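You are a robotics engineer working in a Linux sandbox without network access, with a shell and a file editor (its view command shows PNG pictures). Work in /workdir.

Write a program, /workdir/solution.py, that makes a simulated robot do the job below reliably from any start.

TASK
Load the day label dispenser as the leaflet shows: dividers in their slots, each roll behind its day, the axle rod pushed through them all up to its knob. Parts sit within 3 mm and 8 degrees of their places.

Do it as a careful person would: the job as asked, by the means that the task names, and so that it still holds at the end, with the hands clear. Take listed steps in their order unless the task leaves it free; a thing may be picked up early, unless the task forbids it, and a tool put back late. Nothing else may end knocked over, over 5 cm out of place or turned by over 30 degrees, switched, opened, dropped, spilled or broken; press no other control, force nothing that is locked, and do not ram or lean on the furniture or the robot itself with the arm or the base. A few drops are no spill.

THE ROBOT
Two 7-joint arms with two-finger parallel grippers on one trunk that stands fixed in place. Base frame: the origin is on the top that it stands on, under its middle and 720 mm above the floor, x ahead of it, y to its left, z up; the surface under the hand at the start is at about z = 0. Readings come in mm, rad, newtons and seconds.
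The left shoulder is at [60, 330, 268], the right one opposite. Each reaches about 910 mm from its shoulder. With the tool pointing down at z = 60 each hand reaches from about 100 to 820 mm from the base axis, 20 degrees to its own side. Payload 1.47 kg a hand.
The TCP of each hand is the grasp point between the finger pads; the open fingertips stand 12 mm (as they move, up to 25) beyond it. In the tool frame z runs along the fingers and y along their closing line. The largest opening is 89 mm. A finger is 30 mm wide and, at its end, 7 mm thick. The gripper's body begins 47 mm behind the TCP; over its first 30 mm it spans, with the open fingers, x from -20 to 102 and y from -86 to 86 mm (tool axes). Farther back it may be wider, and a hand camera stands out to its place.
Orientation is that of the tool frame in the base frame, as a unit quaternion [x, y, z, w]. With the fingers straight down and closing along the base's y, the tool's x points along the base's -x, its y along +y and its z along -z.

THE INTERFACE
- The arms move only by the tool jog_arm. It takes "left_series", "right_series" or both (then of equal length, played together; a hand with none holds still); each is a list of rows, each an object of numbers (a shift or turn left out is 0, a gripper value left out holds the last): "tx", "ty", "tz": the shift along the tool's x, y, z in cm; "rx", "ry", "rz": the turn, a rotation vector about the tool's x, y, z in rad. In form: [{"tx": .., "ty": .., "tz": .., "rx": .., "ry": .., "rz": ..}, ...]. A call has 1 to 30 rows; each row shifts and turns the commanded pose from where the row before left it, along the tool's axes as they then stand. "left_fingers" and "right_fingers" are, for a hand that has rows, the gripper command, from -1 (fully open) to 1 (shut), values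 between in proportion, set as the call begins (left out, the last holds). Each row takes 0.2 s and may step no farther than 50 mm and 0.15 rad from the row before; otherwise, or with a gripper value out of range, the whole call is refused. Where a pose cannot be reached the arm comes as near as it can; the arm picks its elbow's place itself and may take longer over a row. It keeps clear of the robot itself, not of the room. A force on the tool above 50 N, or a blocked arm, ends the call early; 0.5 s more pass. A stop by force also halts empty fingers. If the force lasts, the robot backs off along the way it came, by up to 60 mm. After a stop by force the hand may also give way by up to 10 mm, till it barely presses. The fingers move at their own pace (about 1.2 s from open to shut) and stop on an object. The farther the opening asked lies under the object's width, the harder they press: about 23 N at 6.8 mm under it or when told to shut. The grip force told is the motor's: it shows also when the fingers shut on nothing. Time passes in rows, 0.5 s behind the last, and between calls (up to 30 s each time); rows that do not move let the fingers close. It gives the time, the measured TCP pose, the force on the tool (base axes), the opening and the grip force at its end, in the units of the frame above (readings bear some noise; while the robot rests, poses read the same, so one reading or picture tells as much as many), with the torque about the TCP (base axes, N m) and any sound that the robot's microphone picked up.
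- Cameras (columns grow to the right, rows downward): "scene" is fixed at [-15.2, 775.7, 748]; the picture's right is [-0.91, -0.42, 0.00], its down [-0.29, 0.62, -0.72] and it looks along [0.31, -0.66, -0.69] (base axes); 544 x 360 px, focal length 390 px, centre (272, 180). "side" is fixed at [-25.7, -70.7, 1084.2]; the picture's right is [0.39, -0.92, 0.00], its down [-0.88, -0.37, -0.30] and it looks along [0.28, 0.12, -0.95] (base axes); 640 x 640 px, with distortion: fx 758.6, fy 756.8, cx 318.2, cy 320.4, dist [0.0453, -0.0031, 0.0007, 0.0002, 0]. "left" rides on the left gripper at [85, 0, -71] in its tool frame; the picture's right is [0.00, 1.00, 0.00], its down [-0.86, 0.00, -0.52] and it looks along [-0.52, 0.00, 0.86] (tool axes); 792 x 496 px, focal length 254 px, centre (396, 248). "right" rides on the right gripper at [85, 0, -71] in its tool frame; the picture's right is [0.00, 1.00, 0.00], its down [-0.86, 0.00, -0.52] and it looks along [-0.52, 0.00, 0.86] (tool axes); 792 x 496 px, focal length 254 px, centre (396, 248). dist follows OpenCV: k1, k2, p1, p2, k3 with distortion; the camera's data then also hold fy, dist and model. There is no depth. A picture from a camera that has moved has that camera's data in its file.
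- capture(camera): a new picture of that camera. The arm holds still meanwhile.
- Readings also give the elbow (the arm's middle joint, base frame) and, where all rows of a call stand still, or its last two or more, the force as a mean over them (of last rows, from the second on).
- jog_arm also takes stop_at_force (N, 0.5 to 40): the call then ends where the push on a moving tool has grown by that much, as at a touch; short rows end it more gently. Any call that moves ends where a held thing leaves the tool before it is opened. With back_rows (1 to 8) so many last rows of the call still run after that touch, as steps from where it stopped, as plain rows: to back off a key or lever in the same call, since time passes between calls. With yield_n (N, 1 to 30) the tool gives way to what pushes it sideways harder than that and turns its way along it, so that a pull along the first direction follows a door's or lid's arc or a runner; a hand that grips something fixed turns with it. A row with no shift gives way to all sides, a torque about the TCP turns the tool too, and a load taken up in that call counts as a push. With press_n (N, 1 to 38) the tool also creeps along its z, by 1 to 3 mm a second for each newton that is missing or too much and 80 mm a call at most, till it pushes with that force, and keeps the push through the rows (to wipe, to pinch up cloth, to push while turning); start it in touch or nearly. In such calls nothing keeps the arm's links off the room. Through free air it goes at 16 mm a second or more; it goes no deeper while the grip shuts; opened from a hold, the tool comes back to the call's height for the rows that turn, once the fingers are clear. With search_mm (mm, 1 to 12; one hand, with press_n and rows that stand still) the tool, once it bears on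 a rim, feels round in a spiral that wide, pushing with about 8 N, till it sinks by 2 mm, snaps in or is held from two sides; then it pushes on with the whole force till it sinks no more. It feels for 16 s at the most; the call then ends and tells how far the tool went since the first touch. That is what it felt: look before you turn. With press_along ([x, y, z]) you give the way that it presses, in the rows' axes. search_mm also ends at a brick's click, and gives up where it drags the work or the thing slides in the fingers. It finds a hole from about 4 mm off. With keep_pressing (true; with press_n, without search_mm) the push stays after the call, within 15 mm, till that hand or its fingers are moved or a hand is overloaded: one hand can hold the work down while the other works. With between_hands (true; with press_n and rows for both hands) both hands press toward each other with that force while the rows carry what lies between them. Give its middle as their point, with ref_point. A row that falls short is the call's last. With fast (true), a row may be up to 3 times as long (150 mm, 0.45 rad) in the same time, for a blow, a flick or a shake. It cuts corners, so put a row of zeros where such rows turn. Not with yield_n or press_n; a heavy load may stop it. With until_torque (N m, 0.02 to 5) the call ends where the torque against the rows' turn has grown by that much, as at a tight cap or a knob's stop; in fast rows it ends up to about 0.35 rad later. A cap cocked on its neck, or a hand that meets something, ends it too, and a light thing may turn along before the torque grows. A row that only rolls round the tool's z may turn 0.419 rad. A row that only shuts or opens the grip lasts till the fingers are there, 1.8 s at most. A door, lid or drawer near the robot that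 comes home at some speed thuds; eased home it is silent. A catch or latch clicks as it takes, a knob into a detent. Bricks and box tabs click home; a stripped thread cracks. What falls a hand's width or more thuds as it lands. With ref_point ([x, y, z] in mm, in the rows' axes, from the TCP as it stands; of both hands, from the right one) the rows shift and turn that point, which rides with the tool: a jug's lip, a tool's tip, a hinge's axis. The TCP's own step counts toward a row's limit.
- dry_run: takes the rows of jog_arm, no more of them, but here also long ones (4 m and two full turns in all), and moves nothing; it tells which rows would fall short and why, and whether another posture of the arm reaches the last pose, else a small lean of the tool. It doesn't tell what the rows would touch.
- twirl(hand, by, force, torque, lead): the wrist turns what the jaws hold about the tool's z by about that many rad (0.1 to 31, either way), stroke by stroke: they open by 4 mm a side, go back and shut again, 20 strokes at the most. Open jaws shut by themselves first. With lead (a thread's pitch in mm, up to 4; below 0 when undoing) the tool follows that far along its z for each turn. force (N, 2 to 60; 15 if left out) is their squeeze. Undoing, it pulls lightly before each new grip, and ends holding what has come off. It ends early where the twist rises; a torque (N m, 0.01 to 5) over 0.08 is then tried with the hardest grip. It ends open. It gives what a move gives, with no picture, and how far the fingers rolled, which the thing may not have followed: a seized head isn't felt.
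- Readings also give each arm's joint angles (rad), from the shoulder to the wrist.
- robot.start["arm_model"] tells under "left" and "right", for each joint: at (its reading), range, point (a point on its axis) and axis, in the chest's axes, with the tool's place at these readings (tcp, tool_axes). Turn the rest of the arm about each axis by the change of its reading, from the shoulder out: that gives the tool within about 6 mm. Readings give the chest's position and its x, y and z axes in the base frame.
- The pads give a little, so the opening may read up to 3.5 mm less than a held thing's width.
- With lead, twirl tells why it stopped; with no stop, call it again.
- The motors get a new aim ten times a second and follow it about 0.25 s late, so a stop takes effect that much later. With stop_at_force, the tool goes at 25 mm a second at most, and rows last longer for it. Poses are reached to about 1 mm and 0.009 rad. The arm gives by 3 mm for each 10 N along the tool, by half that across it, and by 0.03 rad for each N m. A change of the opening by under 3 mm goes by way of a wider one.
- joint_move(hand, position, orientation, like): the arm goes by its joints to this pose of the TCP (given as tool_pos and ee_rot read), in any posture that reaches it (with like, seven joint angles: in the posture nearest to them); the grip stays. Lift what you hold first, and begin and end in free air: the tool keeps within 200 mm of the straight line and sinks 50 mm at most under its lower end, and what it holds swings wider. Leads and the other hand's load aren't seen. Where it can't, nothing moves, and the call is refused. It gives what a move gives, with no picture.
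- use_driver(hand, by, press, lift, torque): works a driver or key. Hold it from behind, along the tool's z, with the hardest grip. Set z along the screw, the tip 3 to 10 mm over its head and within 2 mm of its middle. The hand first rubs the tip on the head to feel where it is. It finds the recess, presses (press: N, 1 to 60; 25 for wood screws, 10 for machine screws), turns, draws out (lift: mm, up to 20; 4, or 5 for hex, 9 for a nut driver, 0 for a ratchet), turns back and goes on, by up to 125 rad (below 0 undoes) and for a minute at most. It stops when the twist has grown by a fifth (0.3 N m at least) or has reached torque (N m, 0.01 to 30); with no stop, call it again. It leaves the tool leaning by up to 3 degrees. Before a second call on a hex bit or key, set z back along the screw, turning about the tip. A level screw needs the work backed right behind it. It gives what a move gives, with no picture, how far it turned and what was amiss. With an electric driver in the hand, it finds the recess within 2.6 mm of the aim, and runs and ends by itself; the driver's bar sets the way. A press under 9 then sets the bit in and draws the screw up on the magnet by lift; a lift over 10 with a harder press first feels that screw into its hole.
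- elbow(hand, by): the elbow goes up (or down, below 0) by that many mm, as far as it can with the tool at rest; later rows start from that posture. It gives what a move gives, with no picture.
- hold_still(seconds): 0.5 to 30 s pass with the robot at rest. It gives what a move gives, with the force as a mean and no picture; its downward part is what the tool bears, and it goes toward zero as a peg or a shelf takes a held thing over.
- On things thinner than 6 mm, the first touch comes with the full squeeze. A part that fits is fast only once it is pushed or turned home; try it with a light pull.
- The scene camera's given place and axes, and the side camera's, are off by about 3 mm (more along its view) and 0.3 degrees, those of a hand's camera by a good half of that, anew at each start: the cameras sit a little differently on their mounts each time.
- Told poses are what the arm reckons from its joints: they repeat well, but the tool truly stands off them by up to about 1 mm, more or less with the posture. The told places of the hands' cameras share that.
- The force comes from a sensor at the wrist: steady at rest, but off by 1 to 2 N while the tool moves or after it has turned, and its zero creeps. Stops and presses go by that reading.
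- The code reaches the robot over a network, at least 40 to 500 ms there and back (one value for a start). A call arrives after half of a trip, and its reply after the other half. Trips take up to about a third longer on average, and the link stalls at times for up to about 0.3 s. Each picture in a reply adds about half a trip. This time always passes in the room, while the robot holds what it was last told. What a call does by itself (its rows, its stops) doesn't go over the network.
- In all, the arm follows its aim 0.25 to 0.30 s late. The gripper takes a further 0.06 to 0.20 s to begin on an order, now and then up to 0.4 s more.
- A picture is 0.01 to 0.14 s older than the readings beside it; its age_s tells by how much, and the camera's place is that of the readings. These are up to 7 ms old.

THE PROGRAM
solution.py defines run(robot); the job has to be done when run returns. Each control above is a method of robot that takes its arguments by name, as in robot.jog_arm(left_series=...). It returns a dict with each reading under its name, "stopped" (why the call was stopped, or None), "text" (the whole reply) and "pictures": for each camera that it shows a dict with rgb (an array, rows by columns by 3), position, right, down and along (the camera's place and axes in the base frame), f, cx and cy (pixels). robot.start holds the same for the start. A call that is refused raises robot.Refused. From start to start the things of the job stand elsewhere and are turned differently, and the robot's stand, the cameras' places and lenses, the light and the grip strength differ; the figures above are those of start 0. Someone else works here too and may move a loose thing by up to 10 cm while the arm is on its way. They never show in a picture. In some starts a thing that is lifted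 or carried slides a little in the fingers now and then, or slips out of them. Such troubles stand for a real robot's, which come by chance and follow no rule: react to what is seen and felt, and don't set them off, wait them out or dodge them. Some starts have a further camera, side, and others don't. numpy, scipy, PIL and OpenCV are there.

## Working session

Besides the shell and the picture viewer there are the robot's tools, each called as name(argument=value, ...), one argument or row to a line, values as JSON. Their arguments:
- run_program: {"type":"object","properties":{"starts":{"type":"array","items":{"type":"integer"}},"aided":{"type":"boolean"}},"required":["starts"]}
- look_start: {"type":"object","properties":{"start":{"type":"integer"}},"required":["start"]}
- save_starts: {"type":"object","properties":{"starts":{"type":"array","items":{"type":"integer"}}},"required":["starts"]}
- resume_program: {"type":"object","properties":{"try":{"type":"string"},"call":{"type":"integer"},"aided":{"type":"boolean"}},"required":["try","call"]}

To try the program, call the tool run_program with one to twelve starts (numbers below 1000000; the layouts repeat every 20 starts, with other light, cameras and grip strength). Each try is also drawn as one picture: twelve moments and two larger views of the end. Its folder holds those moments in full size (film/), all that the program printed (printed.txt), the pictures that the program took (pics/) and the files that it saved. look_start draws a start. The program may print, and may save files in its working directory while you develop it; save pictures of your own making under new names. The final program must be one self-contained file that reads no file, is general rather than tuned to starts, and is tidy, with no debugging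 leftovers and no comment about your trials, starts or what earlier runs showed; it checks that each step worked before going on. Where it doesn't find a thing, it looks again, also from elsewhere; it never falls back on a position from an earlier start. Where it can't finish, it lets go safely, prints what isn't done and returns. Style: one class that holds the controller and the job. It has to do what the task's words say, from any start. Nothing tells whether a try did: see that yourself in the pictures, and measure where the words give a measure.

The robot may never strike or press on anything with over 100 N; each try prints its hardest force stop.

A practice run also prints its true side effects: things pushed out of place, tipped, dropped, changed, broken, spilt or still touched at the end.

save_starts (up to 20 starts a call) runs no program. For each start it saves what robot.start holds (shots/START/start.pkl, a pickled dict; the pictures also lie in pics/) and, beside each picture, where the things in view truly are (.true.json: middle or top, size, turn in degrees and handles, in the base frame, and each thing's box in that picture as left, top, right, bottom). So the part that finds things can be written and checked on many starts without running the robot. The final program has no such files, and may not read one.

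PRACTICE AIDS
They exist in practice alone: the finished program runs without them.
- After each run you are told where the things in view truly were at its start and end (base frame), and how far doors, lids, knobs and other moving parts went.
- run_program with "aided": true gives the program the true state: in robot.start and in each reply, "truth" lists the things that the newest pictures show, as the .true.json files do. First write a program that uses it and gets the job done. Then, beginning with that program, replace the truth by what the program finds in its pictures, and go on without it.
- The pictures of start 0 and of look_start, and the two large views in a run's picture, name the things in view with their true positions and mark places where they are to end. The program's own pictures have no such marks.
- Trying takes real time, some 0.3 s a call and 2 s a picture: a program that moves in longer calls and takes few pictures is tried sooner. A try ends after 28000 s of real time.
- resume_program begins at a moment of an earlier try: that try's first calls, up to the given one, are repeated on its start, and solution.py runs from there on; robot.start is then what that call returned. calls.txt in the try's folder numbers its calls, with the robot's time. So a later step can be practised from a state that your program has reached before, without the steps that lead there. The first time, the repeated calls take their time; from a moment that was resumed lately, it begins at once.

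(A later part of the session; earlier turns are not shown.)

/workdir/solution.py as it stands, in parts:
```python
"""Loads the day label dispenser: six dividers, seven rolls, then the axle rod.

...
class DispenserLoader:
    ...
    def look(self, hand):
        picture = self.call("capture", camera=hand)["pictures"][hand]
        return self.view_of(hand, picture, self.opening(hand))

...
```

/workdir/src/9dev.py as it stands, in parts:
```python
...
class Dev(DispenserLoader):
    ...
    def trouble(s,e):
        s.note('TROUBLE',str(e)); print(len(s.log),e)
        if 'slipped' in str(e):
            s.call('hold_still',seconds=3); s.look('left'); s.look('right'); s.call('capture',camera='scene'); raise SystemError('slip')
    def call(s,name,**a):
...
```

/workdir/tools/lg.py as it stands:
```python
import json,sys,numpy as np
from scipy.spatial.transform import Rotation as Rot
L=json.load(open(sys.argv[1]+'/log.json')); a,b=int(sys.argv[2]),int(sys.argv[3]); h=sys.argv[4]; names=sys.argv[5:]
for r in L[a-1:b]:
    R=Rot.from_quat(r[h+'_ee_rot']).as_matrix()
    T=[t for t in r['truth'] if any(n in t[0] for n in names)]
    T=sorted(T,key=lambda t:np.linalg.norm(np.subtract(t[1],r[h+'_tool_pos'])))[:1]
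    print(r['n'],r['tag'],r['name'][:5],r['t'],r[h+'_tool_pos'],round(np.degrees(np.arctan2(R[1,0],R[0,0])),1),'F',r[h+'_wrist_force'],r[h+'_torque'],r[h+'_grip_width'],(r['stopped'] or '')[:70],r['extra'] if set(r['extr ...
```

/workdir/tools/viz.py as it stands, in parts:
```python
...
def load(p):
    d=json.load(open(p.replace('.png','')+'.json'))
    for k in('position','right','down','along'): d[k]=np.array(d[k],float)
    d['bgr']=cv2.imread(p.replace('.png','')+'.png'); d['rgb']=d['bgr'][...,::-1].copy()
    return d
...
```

```bash
cd /workdir; python3 tools/lg.py runs/016_start50 308 318 left saturday | cut -c1-280; grep -v follow runs/016_start44/notes.txt | cut -c1-210
```

```text
308 set_roll:952 fetch_roll:930 travel:372 swing:268 joint 485.7 [221.8, 204.7, 135.9] -4.2 F [0.5, 0.4, 0.3] [-0.05, 0.06, 0.0] 41.6   [([220.0, 295.0, 35.0], -4.0, 90)]
309 set_roll:952 fetch_roll:931 grip:312 jog_a 486.7 [222.0, 205.0, 135.9] -4.2 F [0.3, 0.3, 0.4] [-0.04, 0.04, 0.01] 41.6   [([220.0, 295.0, 35.0], -4.0, 90)]
310 set_roll:952 fetch_roll:932 look:568 captu 486.7 [222.0, 205.0, 135.9] -4.2 F [0.3, 0.3, 0.4] [-0.04, 0.04, 0.01] 41.6   [([220.0, 295.0, 35.0], -4.0, 90)]
311 set_roll:952 fetch_roll:938 glide:290 jog_a 488.9 [232.7, 294.0, 114.1] -5.2 F [0.1, 0.4, 0.3] [-0.06, -0.01, 0.02] 41.6   [([220.0, 295.0, 35.0], -4.0, 90)]
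312 set_roll:952 fetch_roll:939 glide:290 jog_a 491.3 [232.9, 293.9, 74.2] -5.2 F [0.2, 0.1, 0.3] [-0.02, 0.01, 0.01] 41.6   [([220.0, 295.0, 35.0], -4.0, 90)]
313 set_roll:952 fetch_roll:940 take:321 grip:312 jog_a 492.9 [232.8, 293.9, 74.3] -5.2 F [0.3, 0.1, 0.3] [-0.02, -0.01, 0.01] 25.2   [([221.0, 295.0, 35.0], -12.0, 90)]
314 set_roll:952 fetch_roll:941 lift:317 glide:290 jog_a 494.3 [232.4, 293.6, 105.4] -5.2 F [0.1, 0.4, -0.2] [-0.06, 0.02, 0.01] 23.9   [([221.0, 301.0, 36.0], -16.0, 93)]
315 set_roll:952 fetch_roll:942 lift:317 glide:290 jog_a 495.4 [234.8, 293.6, 115.8] -5.2 F [1.9, 0.1, 3.1] [-0.04, 0.1, 0.01] 0.0 stopped in row 2 (left hand): the held thing left the tool; the comman  [([222.0, 300.0, 35.0], -5.0, 90)]
316 trouble:1168 hold_ 499.2 [231.8, 293.5, 113.5] -5.2 F [0.3, 0.0, 0.0] [0.0, 0.04, 0.0] 0.0   [([222.0, 300.0, 35.0], -5.0, 90)]
317 trouble:1168 look:568 captu 499.2 [231.8, 293.5, 113.5] -5.2 F [0.3, 0.0, 0.0] [0.0, 0.04, 0.0] 0.0   [([222.0, 300.0, 35.0], -5.0, 90)]
318 trouble:1168 look:568 captu 499.2 [231.8, 293.5, 113.5] -5.2 F [0.3, 0.0, 0.0] [0.0, 0.04, 0.0] 0.0   [([222.0, 300.0, 35.0], -5.0, 90)]
5 spot [0.83, 1.03, 332, [[-2.4, -7.6, 43.3], 0]]
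13 find rack 0.85 167 [0.7, 0.74, 0.78, 0.74, 0.78, 0.76] [0, 1, 2, 3, 4, 5]
21 rolls [[1, 2.79, [[-0.8, 0.3, -0.0], 90]], [0, 2.64, [[-0.3, 0.3, -0.0], 90]], [2, 2.52, [[0.3, 0.2, -0.0], 90]], [5, 2.49, [[-0.5, 0.4, -0.0], 90]], [4, 2.49, [[0.1, 0.3, -0.0], 90]], [3, 2.17, [[-0.2, 0.5,
32 spot [0.84, 1.04, 344, [[-0.7, -5.8, 40.0], 0]]
46 rack 0.47 73 0.78 [-0.4, 0.2, 0.0]
57 held 0.6 [0.0, 0.4, -0.5] 0.87 82 [0.0, -0.9, 0.3, -0.4, -0.0, -0.0]
59 seat [0, 0] [0.2, -0.1, 0.3] [-1.8, 0.0, 2.4]
65 divider right 0 0.77 [0.5, 0.4, 0.0] 0.4 [[-0.1, 0.2, 0.4], 0]
67 rack 0.53 93 0.78 [-0.8, -0.1, -0.1]
78 held 0.68 [-0.1, 0.0, -0.3] 0.89 82 [0.0, -0.3, 1.0, -0.7, 0.0, -0.0]
80 seat [0, 0] [-0.7, 0.4, 0.9] [-0.1, -1.2, 4.2]
86 divider right 1 0.82 [2.8, -0.4, -0.6] 6.54 [[2.1, 0.4, -0.5], 7]
88 rack 0.62 103 0.78 [-0.2, -0.0, 0.1]
99 held 0.65 [-0.0, -0.0, -0.2] 0.92 83 [0.0, 0.3, -0.4, -0.3, -0.0, 0.0]
101 seat [0, 0] [0.6, 0.1, 0.3] [-0.1, -0.3, 2.3]
107 divider right 2 0.78 [0.0, 0.3, -0.5] 0.23 [[-0.7, 0.2, 0.7], 0]
109 rack 0.74 106 0.79 [-0.2, 0.1, 0.3]
120 held 0.74 [-0.3, 0.0, 0.0] 0.9 84 [0.0, 0.7, -0.1, -0.5, -0.0, -0.0]
122 seat [0, 0] [0.4, 0.3, 0.4] [-0.2, -0.5, 2.6]
128 divider right 3 0.72 [0.5, -0.1, -0.2] 0.59 [[-0.7, 0.4, 0.5], 0]
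130 rack 0.76 105 0.75 [-0.3, -0.0, 0.4]
141 held 0.65 [-0.6, 0.1, 0.3] 0.94 82 [0.0, 0.4, 0.2, 0.1, 0.0, 0.0]
143 seat [0, 0] [-0.3, 0.1, 0.4] [-0.3, -0.6, 1.8]
149 divider right 4 0.77 [0.2, -0.3, -0.2] 0.26 [[-0.6, -0.4, 0.8], 0]
151 rack 0.91 102 0.72 [-0.3, 0.2, 0.2]
162 held 0.7 [-0.9, 0.6, 0.6] 0.83 82 [0.0, 0.2, -0.4, -1.0, -0.0, -0.0]
164 seat [0, 0] [-0.5, 0.1, 0.2] [-0.1, 0.5, 0.7]
170 divider right 5 0.68 [0.1, 0.1, 0.5] -0.06 [[-0.4, -0.3, 0.7], 0]
173 divider left 0 0.75 [0.5, 0.5, -0.2] 0.63 [[0.2, 0.3, 0.8], 0]
179 roll 0 2.57 0.59 [[0.0, -0.2, -0.0], 90]
188 lowered [-0.2, -0.3, 0.3]
192 placed 0 0.6 [0.0, 0.9, 0.7, 0.0, -0.3, 0.5] 0 [[-1.0, -0.7, 0.4], 90]
194 divider left 0 0.79 [0.5, 0.2, -0.2] 0.42 [[0.2, 0.7, 0.7], 0]
194 divider left 1 0.79 [2.8, -0.3, 0.0] 6.75 [[2.4, 0.7, -0.3], 7]
200 roll 1 2.51 0.54 [[-0.9, 0.2, -0.1], 90]
209 lowered [0.0, 0.0, 0.3]
213 placed 1 0.58 [0.8, 0.5, 0.7, 0.0, -0.5, 0.5] 1 [[0.2, 0.3, 0.0], 90]
215 divider left 1 0.65 [3.4, 0.0, -0.3] 6.78 [[2.6, 0.1, -0.5], 7]
215 divider left 2 0.67 [0.3, 0.2, -0.2] 0.45 [[-0.2, 0.1, 0.5], 0]
219 straighten 1 -0.5 7.2
223 divider left 1 0.78 [-0.3, -0.1, 0.1] -0.31 [[-0.4, 0.2, 0.7], 0]
223 divider left 2 0.72 [0.2, 0.2, 0.0] 0.28 [[-0.2, 0.2, 0.7], 0]
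229 roll 2 2.61 0.55 [[0.3, 0.2, 0.0], 90]
238 lowered [-0.1, 0.2, 0.2]
242 placed 2 0.51 [1.1, -0.4, 0.9, -0.0, -1.4, 0.4] 2 [[-0.5, -0.9, 0.2], 90]
244 divider left 2 0.76 [0.3, 0.2, -0.3] 0.24 [[-0.3, 0.2, 0.4], 0]
244 divider left 3 0.71 [0.7, 0.2, -0.2] 0.81 [[-0.1, 0.1, 0.4], 0]
250 roll 3 2.37 0.58 [[0.3, 0.4, -0.0], 90]
259 lowered [0.3, 0.2, 0.2]
263 placed 3 0.71 [0.7, 0.5, 1.6, 0.0, 0.3, -0.4] 3 [[-0.1, -0.9, 0.1], 90]
265 divider left 3 0.84 [0.7, 0.1, -0.1] 0.79 [[0.1, -0.3, 0.6], 0]
265 divider left 4 0.69 [0.4, -0.0, -0.1] 0.48 [[0.3, -1.4, 0.6], 0]
271 roll 4 2.47 0.59 [[0.1, -0.1, -0.0], 90]
280 lowered [0.3, 0.2, 0.4]
284 placed 4 0.65 [1.0, -0.4, 1.0, -0.0, -0.3, 1.6] 4 [[-0.0, -0.7, -0.0], 90]
286 divider left 4 0.77 [0.4, 0.1, -0.2] 0.38 [[0.1, -0.5, 0.3], 0]
286 divider left 5 0.71 [0.5, 0.3, -0.0] 0.52 [[0.3, -0.5, 0.3], 0]
292 roll 5 2.5 0.58 [[-0.9, 0.1, 0.0], 90]
301 lowered [0.0, -0.2, -0.1]
305 placed 5 0.78 [0.7, 1.0, 1.3, 0.0, -0.7, 2.0] 5 [[0.3, 0.3, -0.2], 90]
307 divider left 5 0.79 [0.4, 0.2, -0.3] 0.38 [[0.0, -0.7, 0.4], 0]
313 roll 6 2.08 0.53 [[0.5, 0.9, -0.0], 90]
322 lowered [0.1, 0.7, -0.0]
326 placed 6 0.61 [1.0, 1.0, 0.7, -0.0, -0.1, -0.9] 6 [[0.3, 0.1, -0.0], 90]
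328 placed 0 0.75 [-0.5, -0.1, 1.1, -0.0, 1.2, -0.7] 0 [[-1.2, -0.6, 0.2], 90]
328 divider left 0 0.79 [0.3, 0.1, -0.0] 0.7 [[-0.1, 0.4, 0.7], 0]
330 placed 1 0.75 [0.1, 1.4, 0.7, -0.0, 1.3, -0.9] 1 [[0.6, 1.5, 0.0], 90]
330 divider left 1 0.78 [-0.1, 0.0, 0.1] -0.37 [[-0.3, 0.5, 0.5], 0]
332 placed 2 0.71 [0.3, -0.2, 1.2, 0.0, 0.5, -1.3] 2 [[-0.4, -0.5, 0.1], 90]
332 divider left 2 0.77 [-0.0, 0.1, 0.0] 0.41 [[-0.3, 0.5, 0.6], 0]
334 placed 3 0.75 [0.6, 0.7, 0.3, 0.0, 0.8, -0.6] 3 [[-0.3, -0.5, 0.1], 90]
334 divider left 3 0.73 [0.3, 0.1, -0.0] 0.92 [[-0.2, 0.5, 0.6], 0]
336 placed 4 0.73 [0.2, -0.2, 0.8, -0.1, 1.6, 0.6] 4 [[0.1, -0.7, 0.1], 90]
336 divider left 4 0.79 [0.5, 0.1, -0.0] 0.24 [[0.2, -0.7, 0.6], 0]
338 placed 5 0.79 [-0.1, 0.9, 0.9, 0.0, 1.6, 0.6] 5 [[0.3, 0.2, -0.2], 90]
338 divider left 5 0.78 [0.1, 0.1, 0.0] 0.66 [[0.4, -0.8, 0.3], 0]
341 find rack 0.85 165 [0.07, 0.07, 0.43, 0.0, 0.03, 0.01] []
344 rod 0.63 [-1.3, 0.6, -0.1, -0.0, 0.0, 0.2] [[1.7, 2.3, -0.2], 90]
354 held rod 0.75 85 [-0.0, 0.0, 1.4, -0.0, 0.1, -0.0] [[1.3, 0.3, -0.3], 90]
356 held rod 0.74 86 [0.0, -0.0, -0.1, 0.0, 0.0, 0.0] [[1.3, 0.6, -0.9], 90]
359 rod at 234.19 False [0.4, 0.6, -0.3] [0.0, 0.0] [[1.4, 0.5, -0.7], 90]
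360 rod at 199.3 False [0.3, 0.1, -0.3] [0.1, -0.1] [[1.3, 0.5, -0.7], 90]
361 rod at 164.3 False [0.3, 0.7, 0.0] [0.1, -0.1] [[1.3, 0.5, -0.7], 90]
362 rod at 130.2 False [0.7, 0.0, -0.3] [0.3, -0.1] [[1.4, 0.4, -0.7], 90]
363 rod at 96.09 False [0.2, 0.5, 0.6] [0.3, -0.2] [[1.5, -0.6, -0.7], 90]
364 rod at 62.5 False [0.4, 0.4, 0.1] [0.4, -0.1] [[1.1, -0.6, 0.3], 90]
365 rod at 39.6 False [0.8, 0.3, 0.6] [0.5, -0.0] [[1.0, -0.6, 0.3], 90]
372 knob 0.47 43 39.29 [[39.8, 1.2, -1.2], 89]
376 pushed [-1.9, -0.2, 0.9]
381 knob 0.59 37 -0.08 [[0.9, 0.7, -0.2], 90]
```

```bash
cd /workdir; grep -E " roll | rolls |straighten|placed" runs/016_start50/notes.txt | cut -c1-250; python3 - <<'E'
import json,glob,numpy as np
from scipy.spatial.transform import Rotation as R
for run in sorted(glob.glob('runs/012_*')+glob.glob('runs/016_*')):
    L=json.load(open(run+'/log.json')); out=[]
    for i,r in enumerate(L):
        if 'fetch_roll' in r['tag'] and 'grip' in r['tag'] and 20<r['left_grip_width']<30:
            m=R.from_quat(r['left_ee_rot']).as_matrix(); lean=np.degrees(np.arccos(-m[2,2]))
            def rel(r):
                m=R.from_quat(r['left_ee_rot']).as_matrix()
                t=min((t for t in r['truth'] if 'label roll' in t[0]),key=lambda t:np.linalg.norm(np.subtract(t[1],r['left_tool_pos'])))
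                p=m.T@np.subtract(t[1],r['left_tool_pos']); return f"{p[0]:.0f},{p[2]:.0f},y{(t[2]-np.degrees(np.arctan2(-m[0,1],m[1,1]))+90)%180-90:.0f}"
            out.append(f"L{lean:.0f} w{r['left_grip_width']} {rel(r)}>{rel(L[i+2])}")
    print(run[-11:],' | '.join(out))
E
```

```text
21 rolls [[1, 2.77, [[0.1, -1.7, -0.0], 90]], [0, 2.7, [[0.4, -2.8, -0.0], 90]], [4, 2.52, [[0.8, -0.9, -0.0], 90]], [2, 2.51, [[0.2, -0.6, 0.0], 90]], [5, 2.45, [[0.4, -1.5, -0.0], 90]], [3, 2.23, [[0.9, -0.5, -0.0], 90]], [6, 2.05, [[-0.5, -5.4, -0
187 straighten 0 0.5 6.0
197 roll 0 2.54 0.55 [[0.6, -1.0, -0.0], 90]
210 placed 0 0.59 [-0.4, 0.7, 0.5, 0.0, 1.0, -1.1] 0 [[0.2, -1.6, 0.2], 90]
216 straighten 0 -0.5 7.1
226 roll 1 2.6 0.59 [[-0.4, -1.7, -0.0], 90]
239 placed 1 0.6 [0.3, 1.2, 0.4, 0.0, -0.3, 1.7] 1 [[-0.6, -0.8, -0.2], 90]
247 roll 2 2.59 0.53 [[-0.3, -1.1, 0.0], 90]
260 placed 2 0.79 [-0.6, 0.3, 2.0, 0.0, 0.1, -1.0] 2 [[-1.3, -1.8, 0.3], 90]
268 roll 3 2.35 0.53 [[0.8, -0.8, 0.0], 90]
281 placed 3 0.74 [0.0, 0.1, 2.0, 0.0, 0.2, -0.8] 3 [[-0.4, -1.3, 0.0], 90]
289 roll 4 2.5 0.58 [[0.8, -1.1, 0.0], 90]
302 placed 4 0.74 [-0.2, 0.1, 2.1, 0.0, -0.2, -0.1] 4 [[-1.1, -1.5, 0.1], 90]
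310 roll 5 2.54 0.58 [[-0.2, -2.0, 0.1], 90]
315 TROUBLE the Saturday roll slipped out of the left hand
012_start43 L0 w24.8 1,42,y1>1,41,y-1 | L15 w24.8 0,41,y4>-0,41,y3 | L0 w24.8 1,41,y2>2,41,y3 | L0 w25.1 -0,41,y2>-0,41,y3 | L0 w24.8 1,41,y6>1,41,y7 | L15 w24.8 -0,41,y1>-0,41,y2 | L10 w25.1 -3,41,y-2>-2,41,y-1
012_start44 
012_start45 L0 w24.8 1,41,y3>1,41,y3 | L15 w25.3 1,41,y-8>1,41,y-10 | L0 w25.3 1,41,y2>0,41,y3 | L5 w24.8 -0,41,y-9>-1,41,y-10 | L0 w24.8 2,41,y-1>2,42,y-1 | L15 w24.8 -0,41,y-0>-0,40,y1 | L15 w25.3 -1,41,y-2>-0,41,y-4
012_start46 
012_start47 L0 w24.9 2,41,y-6>1,41,y-6 | L15 w24.9 0,41,y-12>-0,41,y-12 | L0 w24.9 2,41,y3>2,41,y4 | L0 w24.9 1,41,y1>-0,41,y-2 | L0 w24.9 2,41,y-5>1,41,y-6 | L20 w25.2 1,41,y-6>1,40,y-7 | L10 w25.2 0,41,y-2>-1,41,y-3
012_start48 L0 w25.2 -1,41,y1>-0,41,y1 | L20 w24.8 -1,41,y4>-0,41,y4 | L0 w24.8 1,41,y4>0,41,y5 | L10 w24.8 -1,41,y2>-1,42,y1 | Lnan w24.8 1,41,y9>0,41,y9 | L20 w24.8 -1,41,y-1>-0,41,y-2 | L15 w24.8 -2,42,y5>-1,41,y5
012_start49 L0 w24.8 0,40,y-11>1,40,y-12 | L15 w24.8 1,41,y-13>1,41,y-12 | L0 w24.8 1,41,y-6>1,40,y-7 | L5 w24.8 -1,41,y-4>-0,40,y-5 | L0 w24.8 1,41,y-5>1,40,y-3 | L15 w24.8 0,41,y0>-1,41,y-1 | L15 w24.8 -1,41,y-4>-1,41,y-1
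012_start50 L0 w24.8 -0,41,y2>1,46,y-5 | L15 w25.2 -1,41,y-4>-0,41,y-4 | L0 w24.8 -0,41,y1>-0,41,y2 | L5 w24.8 -1,41,y4>-1,41,y4 | L0 w24.8 -1,41,y3>-1,41,y5 | L15 w25.2 -1,41,y-2>-1,41,y-3 | L10 w24.8 -1,41,y-8>-2,41,y-10
012_start51 L0 w24.8 0,41,y3>-0,41,y3 | L10 w24.8 -1,41,y1>0,41,y3 | L0 w24.8 0,41,y7>0,40,y7 | L5 w24.8 -2,41,y-0>-1,40,y-1 | L0 w24.8 0,41,y7>0,41,y7 | L10 w24.8 0,40,y2>-0,40,y3 | L10 w24.8 -2,41,y-1>-2,41,y-1
012_start52 L0 w24.9 1,41,y-4>1,41,y-5 | L20 w24.9 1,41,y-1>1,41,y-0 | L0 w24.9 1,41,y-2>1,41,y-3 | L10 w25.2 -1,41,y1>-0,41,y1 | L0 w25.2 1,41,y-4>2,41,y-3 | L20 w24.9 1,41,y2>1,41,y1 | L15 w24.9 -1,41,y-2>-1,41,y-2
012_start53 L0 w24.8 1,41,y10>0,40,y10 | L10 w24.8 1,41,y4>1,41,y4 | L0 w24.8 1,41,y3>1,41,y3 | L0 w24.8 1,41,y-7>1,41,y-3 | L0 w24.8 1,41,y6>0,41,y7 | L15 w24.8 2,41,y5>1,41,y5 | L0 w24.8 -2,41,y-5>-3,40,y-5
012_start54 L0 w25.0 2,41,y13>2,41,y15 | L15 w25.0 0,41,y3>1,41,y14 | L0 w25.4 1,41,y1>2,44,y1 | L15 w25.0 -0,41,y3>-0,41,y3 | L0 w25.0 1,41,y3>1,40,y3 | L15 w25.0 -0,41,y-0>-1,41,y6 | L15 w25.0 -1,42,y4>-2,42,y4
016_start44 L0 w24.9 1,41,y8>0,41,y9 | L10 w24.9 0,41,y0>1,41,y1 | L0 w25.3 0,41,y3>0,40,y4 | L5 w24.9 1,41,y1>0,41,y-0 | L0 w24.9 -0,41,y7>1,41,y6 | L10 w24.9 0,41,y6>1,41,y6 | L10 w25.3 1,41,y-3>1,40,y-3
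016_start50 L0 w24.8 -1,41,y-5>-0,40,y-6 | L15 w24.8 -1,42,y0>-1,42,y0 | L0 w25.2 -1,41,y-2>-0,41,y-1 | L5 w25.2 -1,41,y1>-1,41,y1 | L0 w24.8 -1,41,y5>-0,41,y5 | L15 w25.2 -1,41,y-7>7,82,y0<stdin>:7: RuntimeWarning: invalid value encountered in arccos
```

```bash
cd /workdir; ls runs/016_start44 runs/016_start44/film; cat runs/016_start44/printed.txt; cat > tools/ev.py <<'E'
# ev.py RUNPREFIX : final part offsets (aided), troubles, slides
import sys,json,glob,re,numpy as np
from scipy.spatial.transform import Rotation as R
for run in sorted(glob.glob('/workdir/runs/'+sys.argv[1]+'*')):
    L=json.load(open(run+'/log.json')); T=L[-1]['truth']; N=open(run+'/notes.txt').read().split('\n'); s=''
    D=[t for t in T if t[0]=='label dispenser']
    if D:
        a=np.radians(D[0][2]); rel=lambda t:np.array([[np.cos(a),np.sin(a)],[-np.sin(a),np.cos(a)]])@np.subtract(t[1][:2],D[0][1][:2])-(0,4.7)
        days='monday tuesday wednesday thursday friday saturday sunday'.split()
        ro=[rel(t)[0]-(days.index(t[0].split()[0])-3)*33.8 for t in T if 'label roll' in t[0]]
        dv=[(rel(t)[0]%33.8)-16.9 for t in T if t[0]=='divider']
        rd=[rel(t)[0] for t in T if t[0]=='axle rod']
        s=f"rolls {np.round(ro,1).tolist()} div {np.round(dv,1).tolist()} rod {np.round(rd,1)}"
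    print(run.split('/')[-1],len(L),'str',sum(' straighten' in n for n in N),'seats',sum(' seat' in n for n in N),s)
    for n in N:
        if 'TROUBLE' in n: print('    ',n)
    for h in('left','right'):
        prev=None
        for r in L:
            held=dict(r['own']['held']['D']).get(h)
            if not held or not r['truth']: prev=None; continue
            nm=held['N']['name'].lower().replace(' roll',' label'); m=R.from_quat(r[h+'_ee_rot']).as_matrix()
            c=[t for t in r['truth'] if nm in t[0]]
            if not c: continue
            t=min(c,key=lambda t:np.linalg.norm(np.subtract(t[1],r[h+'_tool_pos']))); p=m.T@np.subtract(t[1],r[h+'_tool_pos'])
            if prev is not None and np.linalg.norm(p-prev[0])>2.6: print(f"      slide {r['n']} {nm} {r['tag'].split()[-3:-1]} d={np.round(p-prev[0]).tolist()} tilt {t[3]} t={r['t']} held {r['t']-t0:.0f}s z={r[h+'_tool_pos'][2]:.0f}")
            if prev is None: t0=r['t']
            prev=(p,)
E
python3 tools/ev.py 016; python3 - <<'E'
s=open('/workdir/src/9dev.py').read()
s=s.replace("s.call('hold_still',seconds=3); s.look('left'); s.look('right'); s.call('capture',camera='scene'); raise SystemError('slip')","s.call('hold_still',seconds=2); s.call('capture',camera='scene')")
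open('/workdir/src/9dev.py','w').write(s)
E
cat src/[1-9]*.py > solution.py
```

```text
runs/016_start44:
calls.txt
film
film.png
log.json
notes.txt
pics
printed.txt
solution.py

runs/016_start44/film:
00_0s.png
01_28s.png
02_63s.png
03_94s.png
04_120s.png
05_150s.png
06_188s.png
07_238s.png
08_296s.png
09_386s.png
10_476s.png
11_580s.png
DONE
016_start44 383 str 1 seats 6 rolls [-0.6, 0.6, -0.2, 0.0, 0.2, 0.4, 0.6] div [-1.5, -0.3, -0.1, 0.1, 0.3, 0.5] rod [11.]
016_start50 319 str 2 seats 8 rolls [0.4, -0.4, -1.2, 0.0, -0.8, -271.6, -416.4] div [-0.5, 0.7, -0.1, 0.1, 0.3, 0.5] rod [315.]
     315 TROUBLE the Saturday roll slipped out of the left hand
      slide 43 divider ['set_divider:869', 'carry:333'] d=[3.0, -0.0, 5.0] tilt 1 t=88.3 held 8s z=153
      slide 50 divider ['set_divider:877', 'carry:333'] d=[8.0, 1.0, 23.0] tilt 0 t=93.5 held 13s z=104
      slide 102 divider ['set_divider:878', 'carry:333'] d=[2.0, 0.0, 5.0] tilt 2 t=174.0 held 15s z=80
```

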